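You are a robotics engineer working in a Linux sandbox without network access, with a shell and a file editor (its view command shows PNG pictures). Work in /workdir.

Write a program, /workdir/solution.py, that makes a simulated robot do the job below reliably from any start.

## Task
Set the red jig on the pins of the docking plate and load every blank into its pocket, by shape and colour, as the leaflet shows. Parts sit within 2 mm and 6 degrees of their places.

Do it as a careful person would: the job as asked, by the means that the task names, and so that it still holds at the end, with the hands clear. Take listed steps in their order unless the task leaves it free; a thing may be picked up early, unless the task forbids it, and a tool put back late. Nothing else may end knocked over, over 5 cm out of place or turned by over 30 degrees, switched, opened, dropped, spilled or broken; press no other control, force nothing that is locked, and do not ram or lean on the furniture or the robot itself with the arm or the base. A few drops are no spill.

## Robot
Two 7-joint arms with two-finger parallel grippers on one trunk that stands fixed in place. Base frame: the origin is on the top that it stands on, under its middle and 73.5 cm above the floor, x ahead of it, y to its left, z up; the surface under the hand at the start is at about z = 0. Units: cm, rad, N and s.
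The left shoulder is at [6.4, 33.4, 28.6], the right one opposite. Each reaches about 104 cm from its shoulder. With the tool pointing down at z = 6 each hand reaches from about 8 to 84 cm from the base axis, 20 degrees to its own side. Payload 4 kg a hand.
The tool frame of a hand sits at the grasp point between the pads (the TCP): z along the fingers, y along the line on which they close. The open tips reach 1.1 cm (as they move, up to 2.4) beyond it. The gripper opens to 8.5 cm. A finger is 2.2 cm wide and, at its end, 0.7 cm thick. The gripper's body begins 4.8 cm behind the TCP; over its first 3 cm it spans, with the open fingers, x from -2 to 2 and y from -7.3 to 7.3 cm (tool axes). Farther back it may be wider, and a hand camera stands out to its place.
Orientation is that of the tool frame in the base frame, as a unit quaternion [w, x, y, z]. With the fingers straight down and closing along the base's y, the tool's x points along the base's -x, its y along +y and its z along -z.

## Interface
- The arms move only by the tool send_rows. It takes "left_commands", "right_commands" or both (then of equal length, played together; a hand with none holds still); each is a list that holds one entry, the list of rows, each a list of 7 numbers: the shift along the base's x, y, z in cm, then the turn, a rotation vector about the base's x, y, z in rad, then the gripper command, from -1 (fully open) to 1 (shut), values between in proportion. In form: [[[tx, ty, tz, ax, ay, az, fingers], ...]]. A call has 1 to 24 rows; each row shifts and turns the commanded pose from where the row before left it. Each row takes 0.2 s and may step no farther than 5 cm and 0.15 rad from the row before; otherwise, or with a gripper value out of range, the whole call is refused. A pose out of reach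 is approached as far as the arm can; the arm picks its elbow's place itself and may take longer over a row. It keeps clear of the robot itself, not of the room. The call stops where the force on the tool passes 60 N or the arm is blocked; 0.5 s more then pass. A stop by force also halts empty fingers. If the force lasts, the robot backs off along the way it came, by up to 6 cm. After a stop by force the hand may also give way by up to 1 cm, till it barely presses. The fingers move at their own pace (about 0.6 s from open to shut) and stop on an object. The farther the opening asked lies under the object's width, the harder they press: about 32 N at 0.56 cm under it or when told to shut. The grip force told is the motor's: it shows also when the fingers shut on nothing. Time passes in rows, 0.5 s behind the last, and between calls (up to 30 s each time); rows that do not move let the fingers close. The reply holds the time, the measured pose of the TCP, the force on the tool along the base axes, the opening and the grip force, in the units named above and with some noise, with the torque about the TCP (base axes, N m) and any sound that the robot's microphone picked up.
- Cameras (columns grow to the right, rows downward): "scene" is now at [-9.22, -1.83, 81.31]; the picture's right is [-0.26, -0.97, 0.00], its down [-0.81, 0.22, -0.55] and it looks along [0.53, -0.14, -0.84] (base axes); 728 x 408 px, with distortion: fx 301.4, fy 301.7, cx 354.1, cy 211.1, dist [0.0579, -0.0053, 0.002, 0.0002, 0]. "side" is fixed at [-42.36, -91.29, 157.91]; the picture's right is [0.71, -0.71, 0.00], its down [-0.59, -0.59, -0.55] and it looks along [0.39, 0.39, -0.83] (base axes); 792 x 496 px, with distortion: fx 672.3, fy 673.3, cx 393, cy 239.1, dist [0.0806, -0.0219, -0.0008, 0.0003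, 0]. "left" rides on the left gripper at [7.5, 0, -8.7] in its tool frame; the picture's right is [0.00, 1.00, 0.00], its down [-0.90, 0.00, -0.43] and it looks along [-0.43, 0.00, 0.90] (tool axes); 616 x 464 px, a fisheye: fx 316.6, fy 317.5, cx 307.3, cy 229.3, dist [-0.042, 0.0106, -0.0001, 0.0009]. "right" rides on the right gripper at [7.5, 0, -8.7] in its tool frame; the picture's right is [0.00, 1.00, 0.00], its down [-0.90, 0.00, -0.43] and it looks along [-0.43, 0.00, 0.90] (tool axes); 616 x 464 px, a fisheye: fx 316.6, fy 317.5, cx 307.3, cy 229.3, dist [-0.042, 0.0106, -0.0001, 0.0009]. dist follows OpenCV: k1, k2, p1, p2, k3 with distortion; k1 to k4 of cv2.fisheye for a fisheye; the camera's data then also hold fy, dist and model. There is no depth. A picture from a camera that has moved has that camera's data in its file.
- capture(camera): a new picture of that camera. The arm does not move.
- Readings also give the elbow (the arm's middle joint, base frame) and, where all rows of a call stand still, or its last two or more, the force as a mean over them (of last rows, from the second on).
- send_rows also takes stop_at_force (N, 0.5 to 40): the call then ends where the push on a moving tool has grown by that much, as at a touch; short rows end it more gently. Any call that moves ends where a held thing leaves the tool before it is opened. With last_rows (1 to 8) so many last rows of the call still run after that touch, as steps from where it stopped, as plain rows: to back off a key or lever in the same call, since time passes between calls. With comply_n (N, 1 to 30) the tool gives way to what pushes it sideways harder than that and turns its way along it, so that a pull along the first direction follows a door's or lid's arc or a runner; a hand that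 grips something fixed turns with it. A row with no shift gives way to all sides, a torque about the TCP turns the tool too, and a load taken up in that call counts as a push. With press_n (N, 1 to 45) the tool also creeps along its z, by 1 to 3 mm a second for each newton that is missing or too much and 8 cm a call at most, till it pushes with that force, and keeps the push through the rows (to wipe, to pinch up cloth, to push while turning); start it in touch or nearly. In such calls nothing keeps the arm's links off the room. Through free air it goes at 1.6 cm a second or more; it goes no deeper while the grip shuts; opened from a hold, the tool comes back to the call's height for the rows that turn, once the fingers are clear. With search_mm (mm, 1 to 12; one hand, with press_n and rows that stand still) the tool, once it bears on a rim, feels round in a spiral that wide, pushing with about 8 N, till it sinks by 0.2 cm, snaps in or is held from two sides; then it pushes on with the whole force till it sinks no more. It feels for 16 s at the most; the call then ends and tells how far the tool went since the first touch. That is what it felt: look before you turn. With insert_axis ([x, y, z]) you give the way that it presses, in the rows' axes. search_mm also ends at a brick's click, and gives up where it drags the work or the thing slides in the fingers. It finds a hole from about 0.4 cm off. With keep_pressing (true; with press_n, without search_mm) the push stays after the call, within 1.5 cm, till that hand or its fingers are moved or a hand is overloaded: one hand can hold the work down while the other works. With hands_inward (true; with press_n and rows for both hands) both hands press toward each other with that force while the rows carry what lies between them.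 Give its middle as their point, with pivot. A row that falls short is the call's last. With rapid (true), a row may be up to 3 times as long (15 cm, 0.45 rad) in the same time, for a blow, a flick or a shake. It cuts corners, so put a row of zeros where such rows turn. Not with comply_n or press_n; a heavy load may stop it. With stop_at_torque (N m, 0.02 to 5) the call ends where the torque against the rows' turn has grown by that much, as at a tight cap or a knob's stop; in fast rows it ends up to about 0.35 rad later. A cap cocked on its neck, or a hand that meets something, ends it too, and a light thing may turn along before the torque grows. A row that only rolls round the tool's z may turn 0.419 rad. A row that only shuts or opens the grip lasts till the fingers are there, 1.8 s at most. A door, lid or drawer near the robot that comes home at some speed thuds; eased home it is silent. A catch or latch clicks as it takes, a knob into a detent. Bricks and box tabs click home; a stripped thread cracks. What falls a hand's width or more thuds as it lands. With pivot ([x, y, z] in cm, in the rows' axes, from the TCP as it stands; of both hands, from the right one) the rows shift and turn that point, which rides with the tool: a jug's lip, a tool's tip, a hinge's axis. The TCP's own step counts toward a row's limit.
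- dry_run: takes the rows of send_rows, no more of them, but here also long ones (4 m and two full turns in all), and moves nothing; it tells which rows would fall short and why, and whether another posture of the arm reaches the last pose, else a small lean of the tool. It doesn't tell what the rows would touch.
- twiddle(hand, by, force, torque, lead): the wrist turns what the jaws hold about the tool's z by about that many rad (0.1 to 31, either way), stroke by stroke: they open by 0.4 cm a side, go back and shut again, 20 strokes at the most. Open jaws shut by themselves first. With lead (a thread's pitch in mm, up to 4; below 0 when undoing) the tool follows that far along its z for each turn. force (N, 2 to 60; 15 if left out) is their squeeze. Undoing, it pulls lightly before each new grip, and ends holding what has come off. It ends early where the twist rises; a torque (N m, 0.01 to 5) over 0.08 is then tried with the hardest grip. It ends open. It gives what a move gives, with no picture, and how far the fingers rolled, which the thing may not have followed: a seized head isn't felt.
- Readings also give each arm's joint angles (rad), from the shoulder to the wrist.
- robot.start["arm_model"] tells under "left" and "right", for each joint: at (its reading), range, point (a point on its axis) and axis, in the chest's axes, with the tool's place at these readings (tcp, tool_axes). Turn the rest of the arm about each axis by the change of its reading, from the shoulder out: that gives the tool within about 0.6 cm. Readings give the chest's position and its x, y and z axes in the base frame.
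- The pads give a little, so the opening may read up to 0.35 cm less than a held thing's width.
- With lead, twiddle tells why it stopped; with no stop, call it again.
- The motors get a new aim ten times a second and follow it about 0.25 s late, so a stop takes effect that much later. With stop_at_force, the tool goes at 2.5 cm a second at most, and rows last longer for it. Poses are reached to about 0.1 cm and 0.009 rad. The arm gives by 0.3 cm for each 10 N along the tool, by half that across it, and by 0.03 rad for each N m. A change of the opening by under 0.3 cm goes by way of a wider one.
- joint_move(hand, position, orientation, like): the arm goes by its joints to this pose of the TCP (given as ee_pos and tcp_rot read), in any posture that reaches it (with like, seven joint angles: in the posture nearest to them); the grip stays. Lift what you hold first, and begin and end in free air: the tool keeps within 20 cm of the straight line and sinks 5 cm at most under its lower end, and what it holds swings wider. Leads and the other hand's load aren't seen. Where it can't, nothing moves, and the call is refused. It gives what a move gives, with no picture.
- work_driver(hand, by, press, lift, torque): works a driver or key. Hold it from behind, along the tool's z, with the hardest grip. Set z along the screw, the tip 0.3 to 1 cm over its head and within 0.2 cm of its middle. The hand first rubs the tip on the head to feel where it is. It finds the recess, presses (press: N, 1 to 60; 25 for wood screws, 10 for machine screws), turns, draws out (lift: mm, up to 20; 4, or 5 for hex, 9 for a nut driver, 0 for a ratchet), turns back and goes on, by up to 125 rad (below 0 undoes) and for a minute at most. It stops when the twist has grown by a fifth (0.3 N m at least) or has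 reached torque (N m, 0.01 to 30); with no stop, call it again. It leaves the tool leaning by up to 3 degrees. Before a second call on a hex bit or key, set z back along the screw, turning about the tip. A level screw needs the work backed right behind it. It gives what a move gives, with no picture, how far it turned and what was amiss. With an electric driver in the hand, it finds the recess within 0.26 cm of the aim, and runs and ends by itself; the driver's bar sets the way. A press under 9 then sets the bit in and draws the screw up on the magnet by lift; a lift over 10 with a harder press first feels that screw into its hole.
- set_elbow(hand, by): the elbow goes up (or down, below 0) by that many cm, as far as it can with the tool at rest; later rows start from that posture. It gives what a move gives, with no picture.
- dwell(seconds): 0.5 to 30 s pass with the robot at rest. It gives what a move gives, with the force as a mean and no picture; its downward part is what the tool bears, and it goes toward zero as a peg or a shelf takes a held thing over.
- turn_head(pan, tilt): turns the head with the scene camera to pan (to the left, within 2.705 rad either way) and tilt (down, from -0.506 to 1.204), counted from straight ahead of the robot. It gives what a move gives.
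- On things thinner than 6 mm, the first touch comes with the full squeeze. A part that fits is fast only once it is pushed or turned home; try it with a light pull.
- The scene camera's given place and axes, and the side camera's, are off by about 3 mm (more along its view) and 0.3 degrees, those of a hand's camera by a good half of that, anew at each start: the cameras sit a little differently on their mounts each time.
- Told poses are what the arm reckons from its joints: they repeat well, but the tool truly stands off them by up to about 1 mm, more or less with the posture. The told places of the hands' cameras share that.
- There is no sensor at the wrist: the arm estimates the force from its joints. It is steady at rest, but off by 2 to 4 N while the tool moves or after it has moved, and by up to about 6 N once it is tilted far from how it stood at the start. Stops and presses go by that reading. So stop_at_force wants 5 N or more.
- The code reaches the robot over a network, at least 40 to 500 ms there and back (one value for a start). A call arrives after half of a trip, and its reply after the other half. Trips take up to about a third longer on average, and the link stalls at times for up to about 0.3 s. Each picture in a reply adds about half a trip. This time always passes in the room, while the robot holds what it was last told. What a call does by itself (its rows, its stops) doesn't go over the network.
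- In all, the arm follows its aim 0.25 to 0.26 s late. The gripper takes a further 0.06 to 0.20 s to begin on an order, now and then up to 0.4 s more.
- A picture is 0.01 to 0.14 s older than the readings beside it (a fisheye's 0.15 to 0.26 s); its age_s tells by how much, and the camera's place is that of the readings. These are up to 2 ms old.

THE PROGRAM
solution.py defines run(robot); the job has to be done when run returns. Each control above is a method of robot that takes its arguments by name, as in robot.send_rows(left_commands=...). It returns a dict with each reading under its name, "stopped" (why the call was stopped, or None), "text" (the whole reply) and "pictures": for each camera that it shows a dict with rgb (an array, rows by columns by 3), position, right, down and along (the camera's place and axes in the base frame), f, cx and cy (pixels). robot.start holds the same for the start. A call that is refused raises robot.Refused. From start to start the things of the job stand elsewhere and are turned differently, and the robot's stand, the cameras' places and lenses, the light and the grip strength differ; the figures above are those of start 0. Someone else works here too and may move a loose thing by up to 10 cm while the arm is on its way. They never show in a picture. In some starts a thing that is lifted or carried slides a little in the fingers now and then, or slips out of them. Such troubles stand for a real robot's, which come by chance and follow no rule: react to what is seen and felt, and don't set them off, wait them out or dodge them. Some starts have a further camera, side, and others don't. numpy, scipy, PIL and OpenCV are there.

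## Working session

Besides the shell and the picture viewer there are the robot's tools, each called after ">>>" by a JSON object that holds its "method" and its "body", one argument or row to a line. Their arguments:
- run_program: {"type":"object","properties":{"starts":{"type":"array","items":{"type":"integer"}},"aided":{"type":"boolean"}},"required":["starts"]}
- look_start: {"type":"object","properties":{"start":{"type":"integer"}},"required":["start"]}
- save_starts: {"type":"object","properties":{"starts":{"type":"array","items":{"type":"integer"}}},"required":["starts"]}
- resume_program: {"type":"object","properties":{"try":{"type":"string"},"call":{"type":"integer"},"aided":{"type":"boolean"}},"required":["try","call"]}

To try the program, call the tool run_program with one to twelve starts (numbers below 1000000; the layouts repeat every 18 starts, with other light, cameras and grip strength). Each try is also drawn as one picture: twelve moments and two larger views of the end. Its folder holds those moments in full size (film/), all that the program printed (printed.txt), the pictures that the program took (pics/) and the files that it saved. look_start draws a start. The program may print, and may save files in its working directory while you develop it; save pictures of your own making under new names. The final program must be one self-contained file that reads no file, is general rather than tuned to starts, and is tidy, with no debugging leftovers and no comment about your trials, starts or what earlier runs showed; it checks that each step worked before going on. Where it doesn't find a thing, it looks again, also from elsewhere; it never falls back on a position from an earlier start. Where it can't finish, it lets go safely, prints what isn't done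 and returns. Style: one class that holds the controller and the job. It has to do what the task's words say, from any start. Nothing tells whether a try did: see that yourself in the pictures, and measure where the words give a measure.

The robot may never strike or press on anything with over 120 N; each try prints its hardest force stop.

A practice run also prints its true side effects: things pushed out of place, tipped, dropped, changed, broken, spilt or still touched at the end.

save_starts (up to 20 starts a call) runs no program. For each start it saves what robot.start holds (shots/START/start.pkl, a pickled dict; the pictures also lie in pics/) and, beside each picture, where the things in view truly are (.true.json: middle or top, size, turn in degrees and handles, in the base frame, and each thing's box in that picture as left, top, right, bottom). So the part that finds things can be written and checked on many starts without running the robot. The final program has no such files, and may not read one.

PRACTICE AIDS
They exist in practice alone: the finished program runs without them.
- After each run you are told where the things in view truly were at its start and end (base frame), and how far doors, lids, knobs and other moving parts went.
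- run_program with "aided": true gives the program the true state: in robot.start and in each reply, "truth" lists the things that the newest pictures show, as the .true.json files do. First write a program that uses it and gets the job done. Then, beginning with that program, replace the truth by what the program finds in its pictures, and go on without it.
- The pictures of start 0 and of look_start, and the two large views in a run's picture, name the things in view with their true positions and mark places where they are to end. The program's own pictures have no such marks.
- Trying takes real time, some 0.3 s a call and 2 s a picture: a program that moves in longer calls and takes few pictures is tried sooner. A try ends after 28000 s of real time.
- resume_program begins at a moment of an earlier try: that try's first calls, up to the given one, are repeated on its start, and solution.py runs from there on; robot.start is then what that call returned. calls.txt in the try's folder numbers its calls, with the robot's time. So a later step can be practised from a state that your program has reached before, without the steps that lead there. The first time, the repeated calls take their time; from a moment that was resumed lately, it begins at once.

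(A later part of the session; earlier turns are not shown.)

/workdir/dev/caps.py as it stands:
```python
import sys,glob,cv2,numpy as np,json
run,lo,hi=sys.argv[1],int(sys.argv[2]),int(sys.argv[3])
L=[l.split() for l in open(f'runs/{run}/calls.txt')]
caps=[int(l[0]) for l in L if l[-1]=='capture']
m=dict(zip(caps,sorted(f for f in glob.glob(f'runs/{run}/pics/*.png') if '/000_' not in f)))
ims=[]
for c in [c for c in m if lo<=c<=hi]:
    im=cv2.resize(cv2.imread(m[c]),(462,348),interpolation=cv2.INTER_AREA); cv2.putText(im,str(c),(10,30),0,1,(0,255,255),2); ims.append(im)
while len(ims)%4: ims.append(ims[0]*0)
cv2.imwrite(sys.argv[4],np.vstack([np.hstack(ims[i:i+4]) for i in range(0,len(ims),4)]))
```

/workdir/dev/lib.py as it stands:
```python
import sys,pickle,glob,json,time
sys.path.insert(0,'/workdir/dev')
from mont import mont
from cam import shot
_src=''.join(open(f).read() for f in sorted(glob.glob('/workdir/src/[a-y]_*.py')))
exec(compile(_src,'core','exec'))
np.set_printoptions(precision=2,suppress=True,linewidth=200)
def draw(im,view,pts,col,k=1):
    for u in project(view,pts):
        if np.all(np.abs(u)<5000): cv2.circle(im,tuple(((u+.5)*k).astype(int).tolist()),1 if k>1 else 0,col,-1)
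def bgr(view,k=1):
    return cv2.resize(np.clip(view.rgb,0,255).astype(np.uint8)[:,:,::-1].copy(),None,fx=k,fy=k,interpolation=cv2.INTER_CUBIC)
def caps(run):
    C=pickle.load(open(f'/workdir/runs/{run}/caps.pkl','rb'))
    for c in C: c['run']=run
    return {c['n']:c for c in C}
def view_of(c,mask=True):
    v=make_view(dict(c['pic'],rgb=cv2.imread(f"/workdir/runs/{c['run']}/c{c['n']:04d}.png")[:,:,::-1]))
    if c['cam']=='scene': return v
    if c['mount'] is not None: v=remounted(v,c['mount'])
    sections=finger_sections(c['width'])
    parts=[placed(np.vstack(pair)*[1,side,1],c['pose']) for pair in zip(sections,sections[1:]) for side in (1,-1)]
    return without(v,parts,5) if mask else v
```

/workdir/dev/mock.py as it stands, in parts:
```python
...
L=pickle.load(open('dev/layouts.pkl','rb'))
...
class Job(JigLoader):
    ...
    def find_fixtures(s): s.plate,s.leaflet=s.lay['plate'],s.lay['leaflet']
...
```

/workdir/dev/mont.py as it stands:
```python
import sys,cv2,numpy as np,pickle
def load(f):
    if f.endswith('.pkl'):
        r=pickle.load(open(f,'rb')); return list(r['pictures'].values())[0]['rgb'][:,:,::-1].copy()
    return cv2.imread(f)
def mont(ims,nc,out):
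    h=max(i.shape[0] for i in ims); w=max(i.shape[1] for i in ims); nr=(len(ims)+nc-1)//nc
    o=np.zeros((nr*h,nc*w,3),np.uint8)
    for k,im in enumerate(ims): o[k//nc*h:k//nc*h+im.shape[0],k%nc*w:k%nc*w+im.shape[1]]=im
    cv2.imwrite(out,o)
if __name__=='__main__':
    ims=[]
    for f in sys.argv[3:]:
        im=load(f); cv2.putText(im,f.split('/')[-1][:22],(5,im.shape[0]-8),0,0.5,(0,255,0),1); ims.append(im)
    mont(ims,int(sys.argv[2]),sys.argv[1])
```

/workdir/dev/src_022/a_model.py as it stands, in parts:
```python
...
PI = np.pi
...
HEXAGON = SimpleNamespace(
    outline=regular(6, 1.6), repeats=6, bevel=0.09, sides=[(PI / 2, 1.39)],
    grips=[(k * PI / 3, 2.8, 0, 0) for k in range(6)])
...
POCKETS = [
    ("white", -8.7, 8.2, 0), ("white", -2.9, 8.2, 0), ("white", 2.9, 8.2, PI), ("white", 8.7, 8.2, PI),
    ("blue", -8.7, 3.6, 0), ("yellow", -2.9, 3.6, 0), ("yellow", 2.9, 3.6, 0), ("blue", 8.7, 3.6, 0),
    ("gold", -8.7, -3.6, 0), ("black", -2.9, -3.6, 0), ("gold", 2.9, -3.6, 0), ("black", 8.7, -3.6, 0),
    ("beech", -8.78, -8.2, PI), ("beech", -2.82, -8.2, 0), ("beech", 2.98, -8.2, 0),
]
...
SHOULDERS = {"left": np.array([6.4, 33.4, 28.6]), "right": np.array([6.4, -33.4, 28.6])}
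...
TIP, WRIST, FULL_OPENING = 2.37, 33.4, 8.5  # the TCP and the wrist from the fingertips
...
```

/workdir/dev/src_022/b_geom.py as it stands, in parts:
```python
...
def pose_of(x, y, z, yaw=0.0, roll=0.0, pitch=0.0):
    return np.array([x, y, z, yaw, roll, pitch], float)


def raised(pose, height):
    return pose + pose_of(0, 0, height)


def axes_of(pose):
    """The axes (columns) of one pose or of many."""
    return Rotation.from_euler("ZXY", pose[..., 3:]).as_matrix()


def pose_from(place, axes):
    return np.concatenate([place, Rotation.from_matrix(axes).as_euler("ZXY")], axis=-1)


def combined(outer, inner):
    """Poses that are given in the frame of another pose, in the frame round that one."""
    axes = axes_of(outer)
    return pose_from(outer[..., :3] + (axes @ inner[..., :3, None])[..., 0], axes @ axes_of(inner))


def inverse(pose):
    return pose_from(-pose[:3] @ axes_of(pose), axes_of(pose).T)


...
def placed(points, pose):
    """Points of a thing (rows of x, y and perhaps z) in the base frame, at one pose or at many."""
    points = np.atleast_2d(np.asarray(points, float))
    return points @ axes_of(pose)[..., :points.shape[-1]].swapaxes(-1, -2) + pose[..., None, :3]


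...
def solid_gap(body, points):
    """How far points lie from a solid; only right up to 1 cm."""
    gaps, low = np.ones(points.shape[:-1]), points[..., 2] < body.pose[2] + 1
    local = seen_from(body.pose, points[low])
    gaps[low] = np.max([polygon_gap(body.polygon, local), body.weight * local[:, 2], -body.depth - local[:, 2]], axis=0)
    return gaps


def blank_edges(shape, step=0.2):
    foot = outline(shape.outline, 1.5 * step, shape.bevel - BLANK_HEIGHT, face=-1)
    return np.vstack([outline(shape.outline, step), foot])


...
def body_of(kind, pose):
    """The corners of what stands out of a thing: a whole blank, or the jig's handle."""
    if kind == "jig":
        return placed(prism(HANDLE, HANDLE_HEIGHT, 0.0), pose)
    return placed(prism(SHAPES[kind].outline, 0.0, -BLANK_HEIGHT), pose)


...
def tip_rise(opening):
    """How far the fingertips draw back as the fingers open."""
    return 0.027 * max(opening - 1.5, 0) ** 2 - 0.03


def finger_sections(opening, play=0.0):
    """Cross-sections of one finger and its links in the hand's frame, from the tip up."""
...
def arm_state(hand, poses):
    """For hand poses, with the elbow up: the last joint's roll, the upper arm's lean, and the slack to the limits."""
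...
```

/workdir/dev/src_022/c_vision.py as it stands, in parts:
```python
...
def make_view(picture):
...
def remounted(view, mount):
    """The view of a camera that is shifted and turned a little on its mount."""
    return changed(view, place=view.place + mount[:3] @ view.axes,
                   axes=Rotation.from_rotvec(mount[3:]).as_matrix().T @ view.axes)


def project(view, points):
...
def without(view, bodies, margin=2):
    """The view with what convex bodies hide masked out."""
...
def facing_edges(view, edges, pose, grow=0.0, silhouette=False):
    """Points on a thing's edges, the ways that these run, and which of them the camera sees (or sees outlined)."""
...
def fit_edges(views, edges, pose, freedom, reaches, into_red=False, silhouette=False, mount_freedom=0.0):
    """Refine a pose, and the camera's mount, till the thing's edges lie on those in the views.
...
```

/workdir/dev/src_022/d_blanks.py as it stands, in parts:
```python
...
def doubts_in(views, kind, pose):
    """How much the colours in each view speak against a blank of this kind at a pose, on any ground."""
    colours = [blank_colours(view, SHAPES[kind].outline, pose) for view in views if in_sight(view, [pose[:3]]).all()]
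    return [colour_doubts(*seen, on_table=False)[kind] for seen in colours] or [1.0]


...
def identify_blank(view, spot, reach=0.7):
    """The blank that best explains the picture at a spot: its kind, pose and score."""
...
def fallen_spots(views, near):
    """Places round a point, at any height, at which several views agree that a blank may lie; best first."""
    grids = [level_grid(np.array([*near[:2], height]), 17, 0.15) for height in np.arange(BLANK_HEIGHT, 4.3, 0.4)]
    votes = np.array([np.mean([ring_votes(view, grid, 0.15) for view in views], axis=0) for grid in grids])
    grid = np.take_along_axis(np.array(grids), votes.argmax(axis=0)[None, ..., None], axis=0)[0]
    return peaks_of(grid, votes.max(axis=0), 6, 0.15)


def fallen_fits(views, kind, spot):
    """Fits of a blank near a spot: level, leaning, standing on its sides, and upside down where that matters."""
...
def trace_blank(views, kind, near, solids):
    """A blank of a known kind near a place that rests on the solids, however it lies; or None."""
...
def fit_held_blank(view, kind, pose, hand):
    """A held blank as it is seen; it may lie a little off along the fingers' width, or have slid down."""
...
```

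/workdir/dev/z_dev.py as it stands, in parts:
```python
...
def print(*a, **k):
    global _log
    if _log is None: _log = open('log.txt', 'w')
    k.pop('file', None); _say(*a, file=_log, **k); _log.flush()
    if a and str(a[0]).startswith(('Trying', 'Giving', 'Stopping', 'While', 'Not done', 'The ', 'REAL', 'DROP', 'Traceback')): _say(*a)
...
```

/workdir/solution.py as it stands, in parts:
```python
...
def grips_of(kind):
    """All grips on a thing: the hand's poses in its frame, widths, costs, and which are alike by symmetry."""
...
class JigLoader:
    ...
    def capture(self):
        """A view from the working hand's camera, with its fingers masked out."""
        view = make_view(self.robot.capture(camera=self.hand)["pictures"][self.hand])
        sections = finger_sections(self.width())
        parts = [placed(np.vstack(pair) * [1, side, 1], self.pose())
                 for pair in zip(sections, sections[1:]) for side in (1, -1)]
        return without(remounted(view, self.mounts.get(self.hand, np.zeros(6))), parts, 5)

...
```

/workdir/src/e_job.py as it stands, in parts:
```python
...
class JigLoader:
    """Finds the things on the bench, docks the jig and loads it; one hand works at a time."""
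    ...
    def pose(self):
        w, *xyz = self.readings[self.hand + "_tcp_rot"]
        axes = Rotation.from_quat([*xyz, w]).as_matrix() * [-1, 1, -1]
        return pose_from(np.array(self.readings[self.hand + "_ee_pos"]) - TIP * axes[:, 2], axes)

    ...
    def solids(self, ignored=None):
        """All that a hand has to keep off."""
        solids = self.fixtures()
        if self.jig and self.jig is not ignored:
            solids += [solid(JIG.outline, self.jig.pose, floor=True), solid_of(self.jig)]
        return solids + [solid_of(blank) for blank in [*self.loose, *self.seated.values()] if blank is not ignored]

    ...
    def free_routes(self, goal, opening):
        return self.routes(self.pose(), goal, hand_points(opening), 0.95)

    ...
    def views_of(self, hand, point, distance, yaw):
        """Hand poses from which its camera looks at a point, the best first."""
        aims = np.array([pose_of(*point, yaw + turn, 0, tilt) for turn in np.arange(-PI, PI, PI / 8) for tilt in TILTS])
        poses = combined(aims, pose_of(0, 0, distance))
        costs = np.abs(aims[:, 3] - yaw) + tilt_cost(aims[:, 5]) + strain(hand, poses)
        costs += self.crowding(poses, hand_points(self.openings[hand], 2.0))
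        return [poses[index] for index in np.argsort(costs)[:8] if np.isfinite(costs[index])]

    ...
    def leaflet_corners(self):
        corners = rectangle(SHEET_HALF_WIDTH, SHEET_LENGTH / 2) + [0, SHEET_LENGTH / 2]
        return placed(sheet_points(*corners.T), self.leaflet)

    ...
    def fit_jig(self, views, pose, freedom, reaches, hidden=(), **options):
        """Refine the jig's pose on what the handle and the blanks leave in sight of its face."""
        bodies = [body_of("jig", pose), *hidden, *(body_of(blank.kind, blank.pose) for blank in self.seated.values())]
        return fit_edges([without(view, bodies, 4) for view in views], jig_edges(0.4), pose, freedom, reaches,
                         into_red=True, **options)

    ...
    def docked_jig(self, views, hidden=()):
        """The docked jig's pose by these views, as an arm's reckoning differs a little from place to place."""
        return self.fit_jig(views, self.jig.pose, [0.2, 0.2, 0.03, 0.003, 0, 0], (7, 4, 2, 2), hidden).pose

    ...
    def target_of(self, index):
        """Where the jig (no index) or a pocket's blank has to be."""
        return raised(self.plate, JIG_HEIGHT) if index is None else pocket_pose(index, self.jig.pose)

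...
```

```bash
cd /workdir && cat runs/022_start6003/calls.txt | tr '\n' ';'; echo; head -3 runs/022_start6003/printed.txt; sort runs/022_start6003/printed.txt | cut -c1-80 | uniq -c; cat dev/mock.py | head -70
```

```text
1 0.7 s dry_run;2 4.3 s send_rows;3 4.6 s capture;4 5.2 s dry_run;5 9.4 s send_rows;6 9.7 s capture;7 10.2 s dry_run;8 14.4 s send_rows;9 14.8 s capture;10 15.6 s dry_run;11 19.0 s send_rows;12 19.3 s capture;13 19.9 s dry_run;14 25.5 s send_rows;15 27.7 s send_rows;16 28.1 s capture;17 28.6 s dry_run;18 33.5 s send_rows;19 33.9 s capture;20 34.7 s dry_run;21 40.3 s send_rows;22 42.1 s send_rows;23 47.8 s send_rows;24 48.1 s capture;25 51.6 s send_rows;26 53.0 s send_rows;27 55.7 s send_rows;28 56.0 s capture;29 56.9 s dry_run;30 62.6 s send_rows;
Trying again: the right hand can't get a view of [ 26. -24.   2.].
Trying again: the right hand can't get a view of [ 26. -24.   2.].
Trying again: the right hand can't get a view of [ 26. -24.   2.].
      1 Not done: pocket 1 lacks its white blank; pocket 2 lacks its white blank; pocket
      1 Stopping: RuntimeError("the right hand can't get a view of [ 26. -24.   2.]").
    120 Trying again: the right hand can't get a view of [ 26. -24.   2.].
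"""Kinematic stand-in for the robot: tests planning only."""
from lib import *
import sys,copy
L=pickle.load(open('dev/layouts.pkl','rb'))
class Mock:
    class Refused(Exception): pass
    def __init__(s,lay,seed):
        s.start=copy.deepcopy(lay['start']); s.r=copy.deepcopy(s.start); s.things=[]; s.held=None; s.rows=0; s.calls=0; s.caps=0
        rng=np.random.default_rng(seed)
        for t in lay['things']:
            kind='jig' if t['name']=='red jig' else t['name'].split()[0]
            s.things.append(SimpleNamespace(kind=kind,pose=pose_of(*t['centre'][:2],1.0 if kind=='jig' else 1.4,np.radians(t['yaw']))))
        s.rng=rng
    def hp(s,h):
        w,*xyz=s.r[h+'_tcp_rot']; A=Rotation.from_quat([*xyz,w]).as_matrix()*[-1,1,-1]
        return pose_from(np.array(s.r[h+'_ee_pos'])-TIP*A[:,2],A)
    def send_rows(s,**k):
        h='left' if 'left_commands' in k else 'right'; rows=k[h+'_commands'][0]; assert 1<=len(rows)<=24; s.rows+=len(rows)+2.5; s.calls+=1
        s.r=dict(s.r,stopped=None)
        for row in rows:
            assert np.linalg.norm(row[:3])<=5 and np.linalg.norm(row[3:6])<=0.15 and -1<=row[6]<=1,row
            w,*xyz=s.r[h+'_tcp_rot']; q=(Rotation.from_rotvec(row[3:6])*Rotation.from_quat([*xyz,w])).as_quat()
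            s.r[h+'_tcp_rot']=[q[3],*q[:3]]; s.r[h+'_ee_pos']=list(np.array(s.r[h+'_ee_pos'])+row[:3])
            o=(1-row[6])*4.25; p=s.hp(h)
            if s.held and s.held[0]==h:
                t=s.held[1]; t.pose=combined(p,s.held[2]); floor=1.0 if t.kind=='jig' else 1.4
                if polygon_gap(PLATE,seen_from(s.job.plate,t.pose))<0: floor=1.8 if t.kind=='jig' else 2.6
                if t.pose[2]<floor-1e-3:
                    s.r[h+'_ee_pos'][2]+=floor-t.pose[2]; t.pose[2]=floor; s.r['stopped']='force'; break
                if o>0.1: s.held=None; s.r[h+'_grip_width']=o
            elif o<0.1:
                t=min(s.things,key=lambda t:np.linalg.norm(t.pose[:2]-p[:2])); s.held=(h,t,combined(inverse(p),t.pose)); s.r[h+'_grip_width']=s.job._plan.width
            else: s.r[h+'_grip_width']=o
        s.r[h+'_elbow']=[0,0,99]
        return s.r
    def dry_run(s,**k): s.calls+=1; return dict(text='ok')
    def set_elbow(s,**k): return s.r
    joint_move=set_elbow
class Job(JigLoader):
    def __init__(s,robot,lay): super().__init__(robot); s.lay=lay; s.log=[]
    def find_fixtures(s): s.plate,s.leaflet=s.lay['plate'],s.lay['leaflet']
    def find_jig(s,v): s.jig=SimpleNamespace(kind='jig',pose=[t for t in s.robot.things if t.kind=='jig'][0].pose.copy())
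    def capture(s): s.robot.caps+=1; return s.pose()
    def calibrate(s): s.look_round(s.jig.pose[:3],(16,8,12)); s.mounts[s.hand]=np.zeros(6)
    def measure_plate(s): s.look_round(s.plate[:3],(15,15))
    def note_blanks(s,p,expected=()):
        c=placed([(2,0,0)],p)[0]
        for t in s.robot.things:
            if t.kind!='jig' and t.pose[2]<1.5 and np.linalg.norm(t.pose[:2]-c[:2])<10+p[2]:
                s.loose=[b for b in s.loose if np.linalg.norm(b.pose[:2]-t.pose[:2])>1]+[SimpleNamespace(kind=t.kind,pose=t.pose.copy(),score=1,pixel=.1)]
    def observe(s,thing):
        v=s.capture()
        if thing.kind=='jig': return thing
        s.note_blanks(v); return min(s.loose,key=lambda b:np.linalg.norm(b.pose[:2]-thing.pose[:2]))
    def grip(s,plan):
        s._plan=plan; s.log.append(f"{plan.kind[:3]}{'' if plan.hand=='right' else 'L'}{'' if plan.place is not None else '*'}:{plan.pick[5]:.2f}/{plan.cost:.0f}".replace(':0.00',':').replace(':-0.00',':')); return super().grip(plan)
    def find_astray(s): s.look_round(s.astray.pose[:3],(10,10,10)); s.note_blanks(s.pose()); s.astray=None
    def aim(s,i): s.capture(); return s.load.place
    def sight_jig(s,v,n): return n
    def sits_in_pocket(s,i,v): return any(t.kind==POCKETS[i][0] and apart(t.pose,s.target_of(i))[0]<.1 for t in s.robot.things)
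def trial(n,moves=0,seed=0):
    lay=L[n]; R=Mock(lay,seed); J=Job(R,lay); R.job=J; t0=time.time()
    if moves:
        J.find_fixtures(); J.find_jig(0); B=[t for t in R.things if t.kind!='jig']
        for t in R.rng.choice(B,moves,replace=False):
            for _ in range(50):
                a=R.rng.uniform(0,2*PI); p=t.pose+pose_of(*(R.rng.uniform(4,10)*np.array([np.cos(a),np.sin(a)])),0,R.rng.uniform(-1,1))
                J.loose=[u for u in B if u is not t]
                if J.gaps(placed(regular(12,2.3),raised(p,-1))[None],J.solids()).min()>0.3 and p[0]>3: t.pose=p; break
        J.loose=[]
```

View /workdir/runs/022_start6003/film.png

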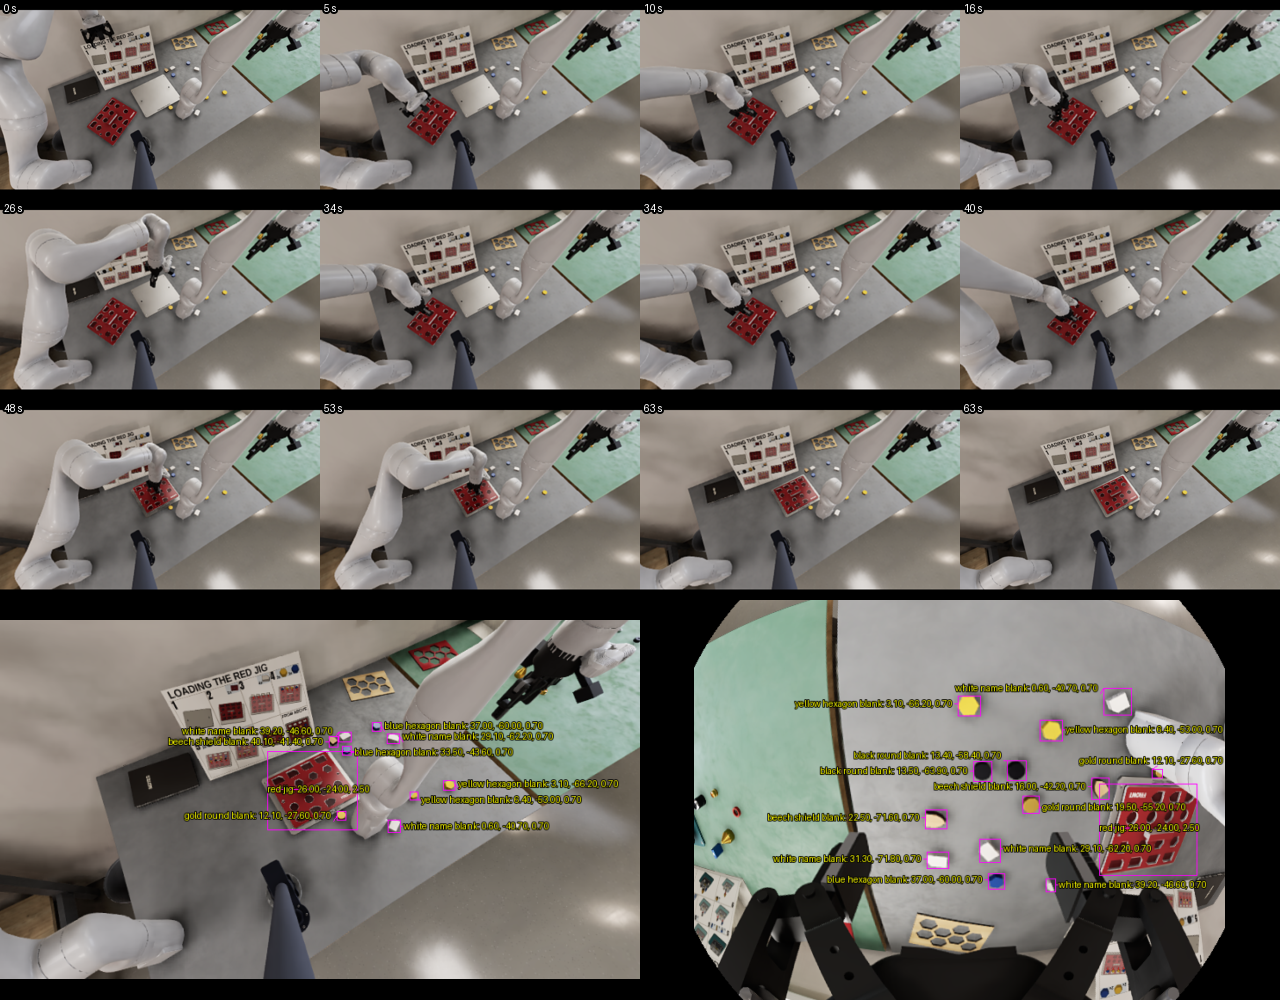

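>>> {"method": "save_starts", "body": {
  "starts": [6003]
}}

```text
shots/6003: start.pkl, pics/000_scene.true.json, pics/000_right.true.json, pics/000_left.true.json, pics/000_side.true.json
```

```bash
cd /workdir && cat dev/lib.py | head -30; sed -n 70,100p dev/mock.py; cat > dev/t24.py <<'E'
from mock import *
st=pickle.load(open('shots/6003/start.pkl','rb'))
R=SimpleNamespace(start=st); J=JigLoader(R)
J.find_fixtures(); print(J.plate,J.leaflet,L[9]['plate'],L[9]['leaflet'])
J.jig=SimpleNamespace(kind='jig',pose=raised(J.plate,1.0))
print(J.pose(), arm_state('right',J.pose()), st['right_joint angles'])
pt=J.jig.pose[:3]; x,y=SHOULDERS['right'][:2]-pt[:2]
for turn in (-1.8,1.8):
  G=J.views_of('right',pt,16,np.arctan2(y,x)+turn)
  for g in G: print(turn,g,arm_state('right',g),len(list(islice(J.free_routes(g,8.5),2))))
E
python dev/t24.py
```

```text
import sys,pickle,glob,json,time
sys.path.insert(0,'/workdir/dev')
from mont import mont
from cam import shot
_src=''.join(open(f).read() for f in sorted(glob.glob('/workdir/src/[a-y]_*.py')))
exec(compile(_src,'core','exec'))
np.set_printoptions(precision=2,suppress=True,linewidth=200)
def draw(im,view,pts,col,k=1):
    for u in project(view,pts):
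        if np.all(np.abs(u)<5000): cv2.circle(im,tuple(((u+.5)*k).astype(int).tolist()),1 if k>1 else 0,col,-1)
def bgr(view,k=1):
    return cv2.resize(np.clip(view.rgb,0,255).astype(np.uint8)[:,:,::-1].copy(),None,fx=k,fy=k,interpolation=cv2.INTER_CUBIC)
def caps(run):
    C=pickle.load(open(f'/workdir/runs/{run}/caps.pkl','rb'))
    for c in C: c['run']=run
    return {c['n']:c for c in C}
def view_of(c,mask=True):
    v=make_view(dict(c['pic'],rgb=cv2.imread(f"/workdir/runs/{c['run']}/c{c['n']:04d}.png")[:,:,::-1]))
    if c['cam']=='scene': return v
    if c['mount'] is not None: v=remounted(v,c['mount'])
    sections=finger_sections(c['width'])
    parts=[placed(np.vstack(pair)*[1,side,1],c['pose']) for pair in zip(sections,sections[1:]) for side in (1,-1)]
    return without(v,parts,5) if mask else v
        J.loose=[]
    J.run()
    print(f'== {n} seed {seed} seated {len(J.seated)} cpu {time.time()-t0:.0f} sim {R.rows*.2:.0f} calls {R.calls} caps {R.caps} surveys {J.surveys}',' '.join(J.log),flush=True)
    return J
if __name__=='__main__':
    moves=int(sys.argv[1]); seed=int(sys.argv[2])
    for n in map(int,sys.argv[3:]): trial(n,moves,seed)
[ 26.42 -24.42   0.8   -1.57   0.     0.  ] [ 45.42 -16.18   0.    -1.68   0.     0.  ] [ 27.06 -24.07   0.8   -1.57   0.     0.  ] [ 46.06 -15.24   0.    -1.68   0.     0.  ]
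[  6.16 -67.66  30.55  -0.    -0.     0.  ] namespace(roll=np.float64(-1.5637754405082938), lean=np.float64(0.0832590331856597), slack=np.float64(0.01629516592829852)) [-1.466, 0.089, 0.115, 1.695, -0.01, 1.356, -1.56]
-1.8 [ 25.37 -19.03  16.83   1.76   0.     0.35] namespace(roll=np.float64(-2.533030735096366), lean=np.float64(0.19006538721788716), slack=np.float64(0.5503269360894357)) 0
-1.8 [ 26.96 -21.77  17.57   1.37   0.     0.17] namespace(roll=np.float64(-2.5167082222232144), lean=np.float64(0.08333864742120368), slack=np.float64(0.016693237106018416)) 0
-1.8 [ 27.93 -22.17  17.57   0.98   0.     0.17] namespace(roll=np.float64(-2.7805179993267854), lean=np.float64(0.12109578722672935), slack=np.float64(0.20547893613364676)) 0
-1.8 [ 27.51 -19.04  16.83   1.37   0.     0.35] namespace(roll=np.float64(-2.7085325519981267), lean=np.float64(0.2711730294031055), slack=np.float64(0.478668620004683)) 0
-1.8 [ 22.03 -17.79  15.69   2.16   0.     0.52] namespace(roll=np.float64(-2.6143580766218357), lean=np.float64(0.25675454612973275), slack=np.float64(0.7141048084454105)) 0
-1.8 [ 24.9  -16.62  15.69   1.76   0.     0.52] namespace(roll=np.float64(-2.701936566579448), lean=np.float64(0.37081024144716146), slack=np.float64(0.4951585835513794)) 0
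-1.8 [ 30.97 -27.48  16.83   2.55   0.    -0.35] namespace(roll=np.float64(-0.4624269094183312), lean=np.float64(0.2594924895340382), slack=np.float64(0.8974624476701909)) 2
-1.8 [ 31.79 -25.51  16.83   2.94   0.    -0.35] namespace(roll=np.float64(-0.28576177755866733), lean=np.float64(0.3179842822044038), slack=np.float64(1.1899214110220186)) 2
1.8 [ 29.74 -28.78  16.83  -0.92   0.     0.35] namespace(roll=np.float64(2.5330307350963657), lean=np.float64(0.19006538721788727), slack=np.float64(0.5503269360894363)) 0
1.8 [ 28.76 -25.78  17.57  -0.53   0.     0.17] namespace(roll=np.float64(2.5167082222232153), lean=np.float64(0.0833386474212037), slack=np.float64(0.016693237106018485)) 0
1.8 [ 29.1  -24.78  17.57  -0.13   0.     0.17] namespace(roll=np.float64(2.7805179993267854), lean=np.float64(0.12109578722672948), slack=np.float64(0.20547893613364737)) 0
1.8 [ 31.16 -27.18  16.83  -0.53   0.     0.35] namespace(roll=np.float64(2.708532551998127), lean=np.float64(0.27117302940310556), slack=np.float64(0.4786686200046819)) 0
1.8 [ 28.45 -32.11  15.69  -1.31  -0.     0.52] namespace(roll=np.float64(2.6143580766218353), lean=np.float64(0.2567545461297324), slack=np.float64(0.7141048084454116)) 0
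1.8 [ 31.24 -30.74  15.69  -0.92   0.     0.52] namespace(roll=np.float64(2.701936566579448), lean=np.float64(0.3708102414471616), slack=np.float64(0.4951585835513794)) 0
1.8 [ 27.15 -18.98  16.83  -1.71   0.    -0.35] namespace(roll=np.float64(0.46242690941833164), lean=np.float64(0.2594924895340378), slack=np.float64(0.8974624476701889)) 0
1.8 [ 29.18 -19.68  16.83  -2.1    0.    -0.35] namespace(roll=np.float64(0.28576177755866666), lean=np.float64(0.31798428220440406), slack=np.float64(1.1899214110220202)) 0
```

```bash
cd /workdir && python - <<'E'
L=[l.split() for l in open('/workdir/runs/022_start6011/calls.txt')]
print(' '.join(f"{l[0]}:{l[-1][0] if l[-1]!='set_elbow' else 'e'}{float(l[1]):.0f}" for l in L[118:160]))
E
python dev/caps.py 022_start6011 128 156 /tmp/m.png
```

```text
119:d244 120:s246 121:s248 122:s253 123:c253 124:s256 125:s258 126:s260 127:c260 128:d260 129:s264 130:c264 131:d266 132:s268 133:s270 134:s274 135:c274 136:s277 137:s294 138:s296 139:s298 140:c298 141:s300 142:s302 143:d302 144:s304 145:c304 146:d304 147:s308 148:c308 149:d308 150:s312 151:c312 152:e322 153:d322 154:s326 155:c326 156:d328 157:s331 158:c331 159:d332 160:s335
```

View /tmp/m.png

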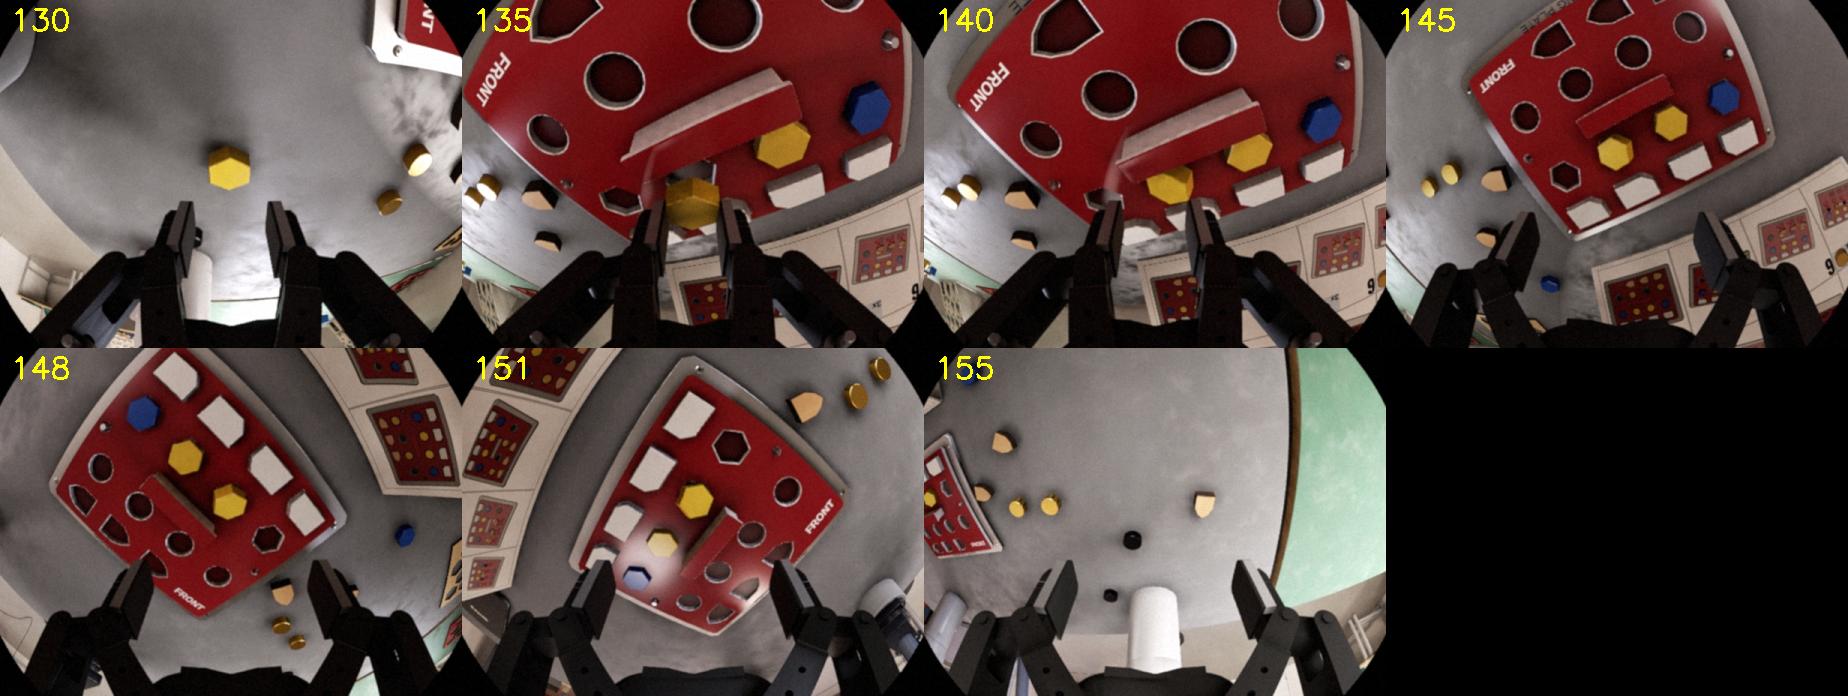

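```bash
cd /workdir && cat > dev/fin.py <<'E'
"""Views of a run without the logging wrapper."""
from lib import *
def pics(run):
    Lc=[l.split() for l in open(f'/workdir/runs/{run}/calls.txt')]
    c=[int(l[0]) for l in Lc if l[-1]=='capture']
    return dict(zip(c,sorted(f for f in glob.glob(f'/workdir/runs/{run}/pics/*.png') if '/000_' not in f)))
def raw(f):
    return make_view(dict(json.load(open(f[:-4]+'.json')),rgb=cv2.imread(f)[:,:,::-1]))
_c=shot
_v0=raw('/workdir/start0/pics/000_left.png'); _h0=pose_of(37.61,-0.6,24.19-TIP,0)
def hand_of(v):
    A=v.axes.T@_v0.axes@axes_of(_h0)
    return pose_from(v.place-A@(axes_of(_h0).T@(_v0.place-_h0[:3])),A)
def masked(f,width,mount=np.zeros(6)):
    v=raw(f); p=hand_of(v); s=finger_sections(width)
    parts=[placed(np.vstack(pair)*[1,side,1],p) for pair in zip(s,s[1:]) for side in (1,-1)]
    return without(remounted(v,mount),parts,5)
def job_of(run,plate,leaflet=None):
    P=pics(run); J=JigLoader(SimpleNamespace(start={})); J.plate=plate; J.leaflet=leaflet
    J.jig=SimpleNamespace(kind='jig',pose=raised(plate,1.0))
    V=[masked(f,8.5) for f in P.values() if 'right' in f][:3]
    fit=J.fit_jig(V,J.jig.pose,[0.5,0.5,0,0.03,0,0],(12,8,5,3,2,2),mount_freedom=np.repeat([0.25,0.006],3))
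    J.jig.pose=fit.pose; J.mount=fit.mount
    return J,P
E
cat > dev/t25.py <<'E'
from fin import *
L=pickle.load(open('dev/layouts.pkl','rb'))
J,P=job_of('022_start6011',pose_of(36,6,.8,-PI/2),L[17]['leaflet']); print(J.jig.pose,J.mount)
J.seated={i:SimpleNamespace(kind=POCKETS[i][0],pose=J.target_of(i)) for i in range(6)}
for c in (130,135,140,145): print(c,hand_of(raw(P[c])))
v=masked(P[130],4.0,J.mount); b=identify_blank(v,np.array([15.1,-15.7,1.4])); print(b)
v=masked(P[135],2.8,J.mount); h=hand_of(raw(P[135]))
ims=[]
for lev in (-0.7,-0.45):
    hold=pose_of(0,0,lev-tip_rise(2.8)); pose=combined(h,inverse(hold))
    jig=J.docked_jig([v],[body_of('yellow',pose)]); fit=fit_held_blank(v,'yellow',pose,h)
    print(lev,'jig',jig-J.jig.pose,'blank',combined(inverse(pose),fit.pose),fit.share,fit.count)
    if lev==-0.7:
        im=bgr(v,4); pts,_,seen=facing_edges(v,blank_edges(HEXAGON,.1),fit.pose); draw(im,v,pts[seen],(0,255,0),4); ims+=[bgr(v,4)[850:1350,1000:1500],im[850:1350,1000:1500]]
V=[masked(P[c],8.5,J.mount) for c in (145,148,151)]
T=J.target_of(6); print('target',T)
for dz in (0,.5):
  f=fit_edges(V,blank_edges(HEXAGON),raised(T,dz),[.3,.3,.3,.15,.2,.2],(9,6,4,3,2)); print('free fit',f.pose-T,f.share,f.count,f.closeness)
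for v in V:
    u=(project(v,T[:3])*4).astype(int); ims.append(bgr(v,4)[u[1]-250:u[1]+250,u[0]-250:u[0]+250])
ims.append(ims[0]*0)
cv2.imwrite('/tmp/m.png',np.vstack([np.hstack(ims[:3]),np.hstack(ims[3:6])]))
screens=[J.leaflet_corners(),body_of('jig',J.jig.pose)]; W=[without(v,screens) for v in V]
print([np.round(s,1) for s in fallen_spots(W,T)[:14]])
print(trace_blank(W,'yellow',T,J.solids()))
sp=min(fallen_spots(W,T),key=lambda s:np.linalg.norm(s[:2]-T[:2])); print(sp,doubts_in(W,'yellow',pose_of(*sp)),[round(solid_gap(b,placed([(0,0,-.35)],pose_of(*sp))).item(),2) for b in J.solids()])
for f in fallen_fits(W,'yellow',sp): print(f.pose-T,round(f.closeness,2),f.count)
E
python dev/t25.py
```

```text
[35.99  6.13  1.8  -1.56  0.    0.  ] [ 0.02 -0.34  0.33  0.    0.    0.  ]
130 [ 15.16 -14.7    5.33  -1.68   0.    -0.35]
135 [40.03  3.12  4.55 -0.51  0.   -0.35]
140 [38.08  2.89  5.91 -0.5   0.   -0.34]
145 [39.62  3.32 12.17 -0.5  -0.01 -0.  ]
namespace(kind='yellow', pose=array([ 15.07, -15.55,   1.4 ,   0.4 ,   0.  ,   0.  ]), pixel=np.float64(0.06246412969835225), score=0.8023766844398652)
-0.7 jig [ 0.02 -0.    0.02 -0.    0.    0.  ] blank [-0.29  0.01  0.01 -0.   -0.   -0.  ] 0.5540540540540541 41
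-0.45 jig [ 0.02 -0.    0.02 -0.    0.    0.  ] blank [-0.09  0.03  0.   -0.   -0.   -0.  ] 0.5945945945945946 44
target [39.61  3.25  2.6  -1.56  0.    0.  ]
free fit [-0.22 -0.18  0.43  0.16  0.18  0.31] 0.8870056497175142 157 0.8035331381366554
free fit [-0.22 -0.18  0.44  0.16  0.18  0.31] 0.8863636363636364 156 0.7997815319103387
[array([39.5,  3.3,  3. ]), array([32.3, -2.6,  1.8]), array([39.6, -2.6,  1.8]), array([32.1,  3.1,  1.8]), array([32.1,  9. ,  1.8]), array([39.5,  9. ,  2.6]), array([32.3, 14.8,  1.8]), array([ 36. , -10.7,   1.4]), array([39.5, 14.8,  2.2]), array([44. , -2.6,  3. ]), array([44.1,  9.1,  2.6]), array([44. ,  3.1,  3. ]), array([28.1,  9. ,  2.2]), array([44.1, 15. ,  2.2])]
namespace(kind='yellow', pose=array([39.39,  3.07,  3.03,  0.75,  0.17, -0.32]), score=0.7168715163785404, pixel=0.0)
[39.46  3.25  3.  ] [0.0, 0.0, 0.0] [1.0, 1.0, 36.04, 12.68, 7.93, 69.75, 64.25, 39.96, 44.57, 39.19, 43.79, 33.65, 35.86, 32.36, 36.96, 3.4, 2.55, 9.71, 3.91, 3.45, 5.84, 8.73, 3.71]
[-0.19  0.03 -0.05  2.32  0.    0.  ] 0.48 103
[-0.18 -0.05  0.35  2.34  0.01 -0.02] 0.38 90
[-0.22 -0.18  0.43  2.31  0.17 -0.32] 0.8 158
[-0.22 -0.18  0.43  2.31  0.17 -0.32] 0.81 158
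[-0.22 -0.18  0.44  2.31  0.17 -0.32] 0.8 155
[-0.22 -0.18  0.43  2.31  0.17 -0.32] 0.81 157
[-0.22 -0.18  0.43  2.31  0.17 -0.32] 0.8 156
[-0.22 -0.18  0.43  2.31  0.17 -0.32] 0.8 156
[ 1.73 -0.23 -2.12  4.72 -1.57  1.57] 0.35 78
[ 1.86 -0.39  0.38  4.74 -1.57  1.57] 0.41 87
[ 0.54 -0.2   0.05  7.47 -1.58  1.57] 0.37 85
```

View /tmp/m.png

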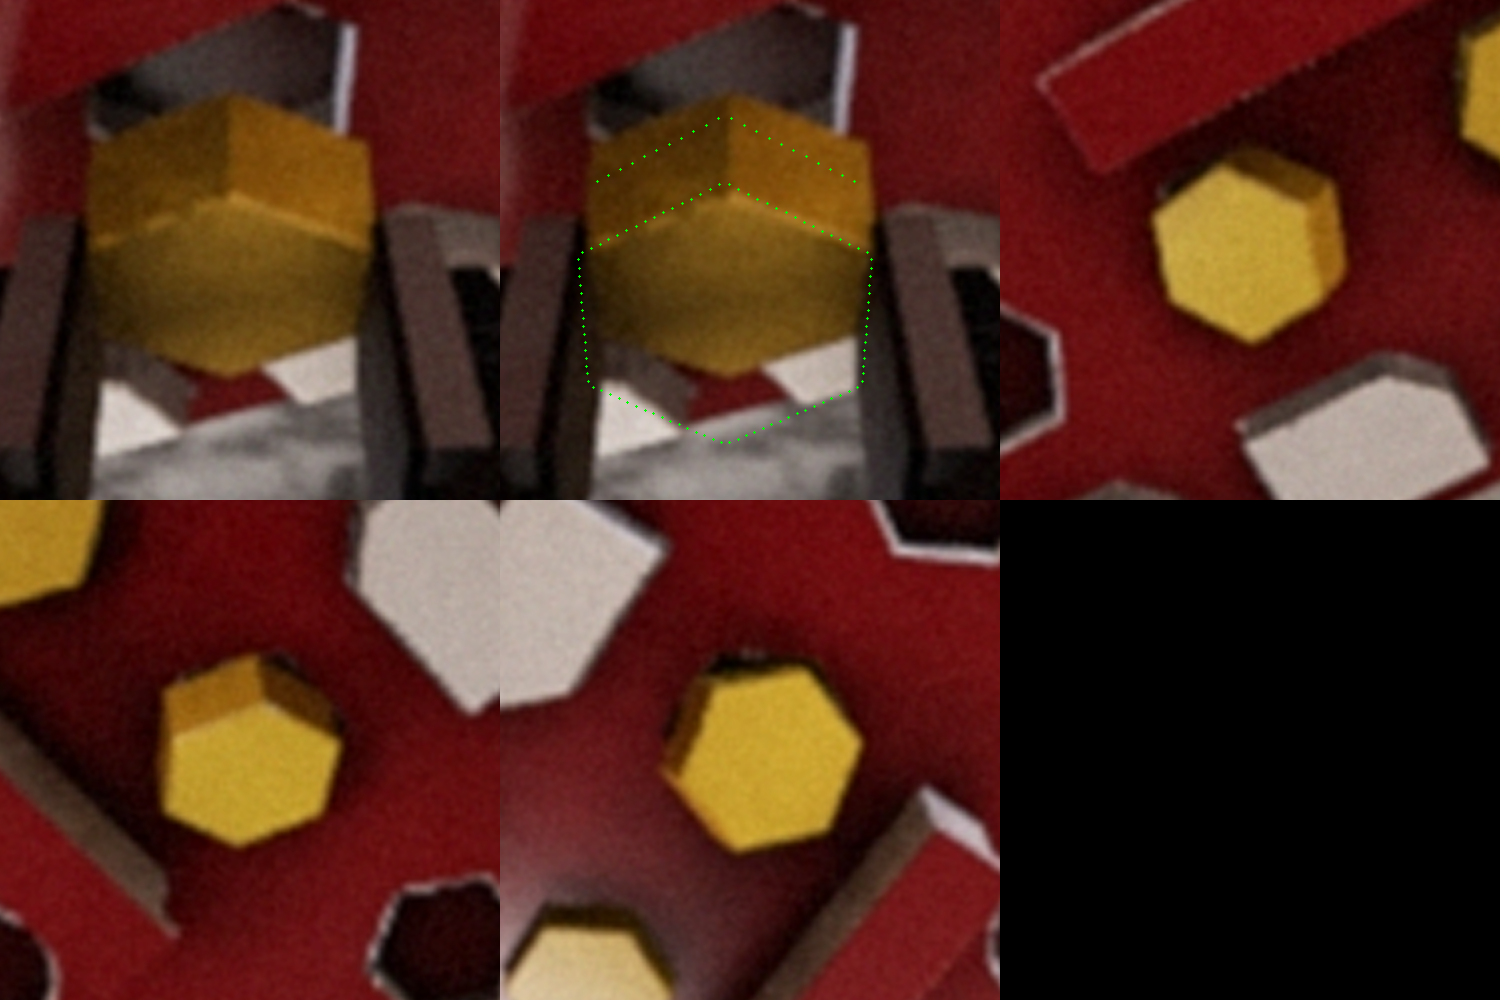

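```bash
cd /workdir && cat > dev/probe.py <<'E'
def run(robot):
    print({k: v for k, v in robot.start.items() if k.startswith(('right_ee', 'right_tcp', 'right_contact', 'right_grip', 'stopped'))})
    print([l for l in robot.start['text'].split('\n') if not l.startswith(('left', 'right', 'chest', 'head', 'time'))])
    robot.capture(camera='right')
E
cp dev/probe.py solution.py
cat > dev/t26.py <<'E'
from fin import *
L=pickle.load(open('dev/layouts.pkl','rb'))
J,P=job_of('022_start6011',pose_of(36,6,.8,-PI/2),L[17]['leaflet'])
J.seated={i:SimpleNamespace(kind=POCKETS[i][0],pose=J.target_of(i)) for i in range(6)}
v=masked(P[135],2.8,J.mount); h=hand_of(raw(P[135])); H=grips_of('yellow')[0]; ims=[]
for hold in [x for x in H if x[3]==0 and abs(x[5]+.35)<.01][:2]:
    pose=combined(h,inverse(hold)); fit=fit_held_blank(v,'yellow',pose,h)
    print(hold,'pose',pose,'fit',fit.pose,fit.share,fit.count,'place',combined(J.target_of(6),combined(inverse(pose_of(*fit.pose[:3],J.target_of(6)[3]+PI/3)),h)))
    free=fit_edges([v],blank_edges(HEXAGON,.1),pose,[.3,.3,.3,.03,.3,.3],(12,8,6,3,2)); print('   free',free.pose,free.share,free.count)
    im=bgr(v,4); pts,_,seen=facing_edges(v,blank_edges(HEXAGON,.1),fit.pose); draw(im,v,pts[seen],(0,255,0),4);pts,_,seen=facing_edges(v,blank_edges(HEXAGON,.1),free.pose); draw(im,v,pts[seen],(255,0,255),4); ims+=[im[850:1350,1000:1500]]
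cv2.imwrite('/tmp/m.png',np.hstack(ims))
E
python dev/t26.py
```

```text
[ 0.48  0.   -0.34  0.    0.   -0.35] pose [39.6   3.36  4.89 -0.51  0.   -0.  ] fit [39.55  3.45  4.88 -0.51  0.   -0.  ] 0.8918918918918919 66 place [39.57  2.67  2.27 -1.56  0.   -0.35]
   free [39.72  3.34  4.67 -0.52 -0.01 -0.02] 0.9324324324324325 69
[ 0.48  0.   -0.09  0.    0.   -0.35] pose [39.6   3.36  4.64 -0.51  0.   -0.  ] fit [39.72  3.34  4.68 -0.51  0.   -0.  ] 0.9594594594594594 71 place [39.57  2.88  2.47 -1.56  0.   -0.35]
   free [39.74  3.34  4.66 -0.52 -0.01 -0.02] 0.9324324324324325 69
```

View /tmp/m.png

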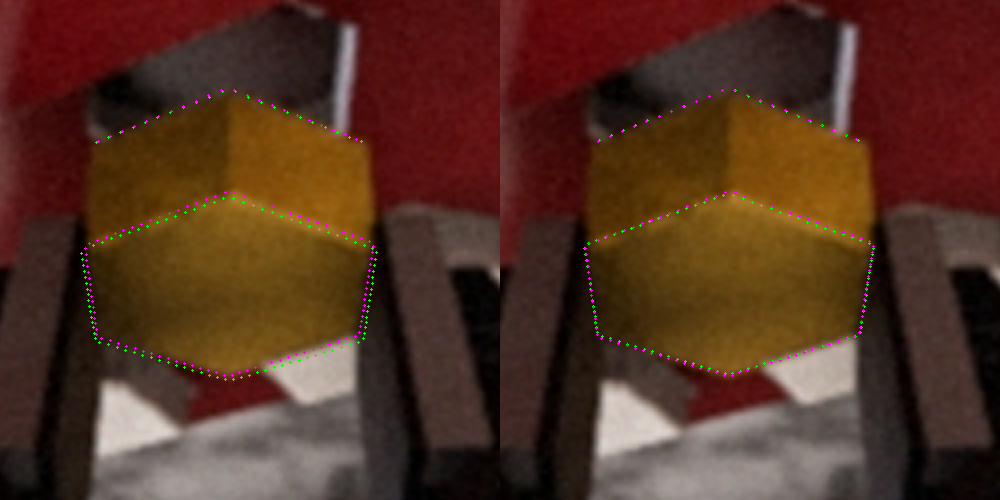

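>>> {"method": "resume_program", "body": {
  "try": "022_start6011",
  "call": 137
}}

```text
start 6011: the program ran to its end; ended at 294 s after 1 calls; force stops 0; side effects: jig blank is still touched; picture: runs/024_start6011/film.png
truly, at the start (base frame, cm): red jig middle [29.6, 35.3, 1.7], turned 171.0 degrees; white name blank middle [42.0, -39.3, 0.7], turned 176.0 degrees; white name blank middle [13.4, -8.9, 0.7], turned 77.0 degrees; white name blank middle [60.0, -21.9, 0.7], turned -15.0 degrees; white name blank middle [48.2, -23.0, 0.7], turned -175.0 degrees; blue hexagon blank middle [48.5, -17.1, 0.7], turned -78.0 degrees; yellow hexagon blank middle [37.9, -27.6, 0.7], turned -51.0 degrees; yellow hexagon blank middle [15.1, -15.7, 0.7], turned -38.0 degrees; blue hexagon blank middle [53.9, -16.6, 0.7], turned 30.0 degrees; gold round blank middle [31.1, -22.6, 0.7], turned -64.0 degrees; black round blank middle [9.7, -25.2, 0.7], turned 52.0 degrees; gold round blank middle [31.9, -16.6, 0.7], turned 88.0 degrees; black round blank middle [22.6, -32.9, 0.7], turned 101.0 degrees; beech shield blank middle [42.0, -19.2, 0.7], turned -130.0 degrees; beech shield blank middle [26.9, -43.8, 0.7], turned 166.0 degrees; beech shield blank middle [35.9, -11.1, 0.7], turned -112.0 degrees
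truly, at the end (base frame, cm): red jig middle [36.0, 6.0, 2.5], turned -90.0 degrees; white name blank middle [44.2, 14.7, 1.9], turned -90.0 degrees; white name blank middle [44.2, -2.8, 1.9], turned 90.0 degrees; white name blank middle [44.2, 3.0, 1.9], turned 90.0 degrees; white name blank middle [44.2, 8.9, 1.9], turned -90.0 degrees; blue hexagon blank middle [39.6, 14.6, 1.9], turned 30.0 degrees; yellow hexagon blank middle [39.6, 8.9, 1.9], turned -30.0 degrees; yellow hexagon blank middle [39.6, 3.0, 1.9], turned 30.0 degrees; blue hexagon blank middle [53.9, -16.6, 0.7], turned 30.0 degrees; gold round blank middle [31.1, -22.6, 0.7], turned -64.0 degrees; black round blank middle [9.7, -25.2, 0.7], turned 52.0 degrees; gold round blank middle [31.9, -16.6, 0.7], turned 88.0 degrees; black round blank middle [22.6, -32.9, 0.7], turned 101.0 degrees; beech shield blank middle [42.0, -19.2, 0.7], turned -130.0 degrees; beech shield blank middle [26.9, -43.8, 0.7], turned 166.0 degrees; beech shield blank middle [35.9, -11.1, 0.7], turned -112.0 degrees
{'stopped': None, 'right_ee_pos': [39.18, 3.26, 4.55], 'right_tcp_rot': [0.169, 0.25, 0.953, -0.032], 'right_contact_force': [9.3, 6.9, 8.8], 'right_grip_width': 2.81, 'right_grip_force': 29.5}
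['the right tool went since the first touch: [-0.12, -0.16, 0.02]']
```

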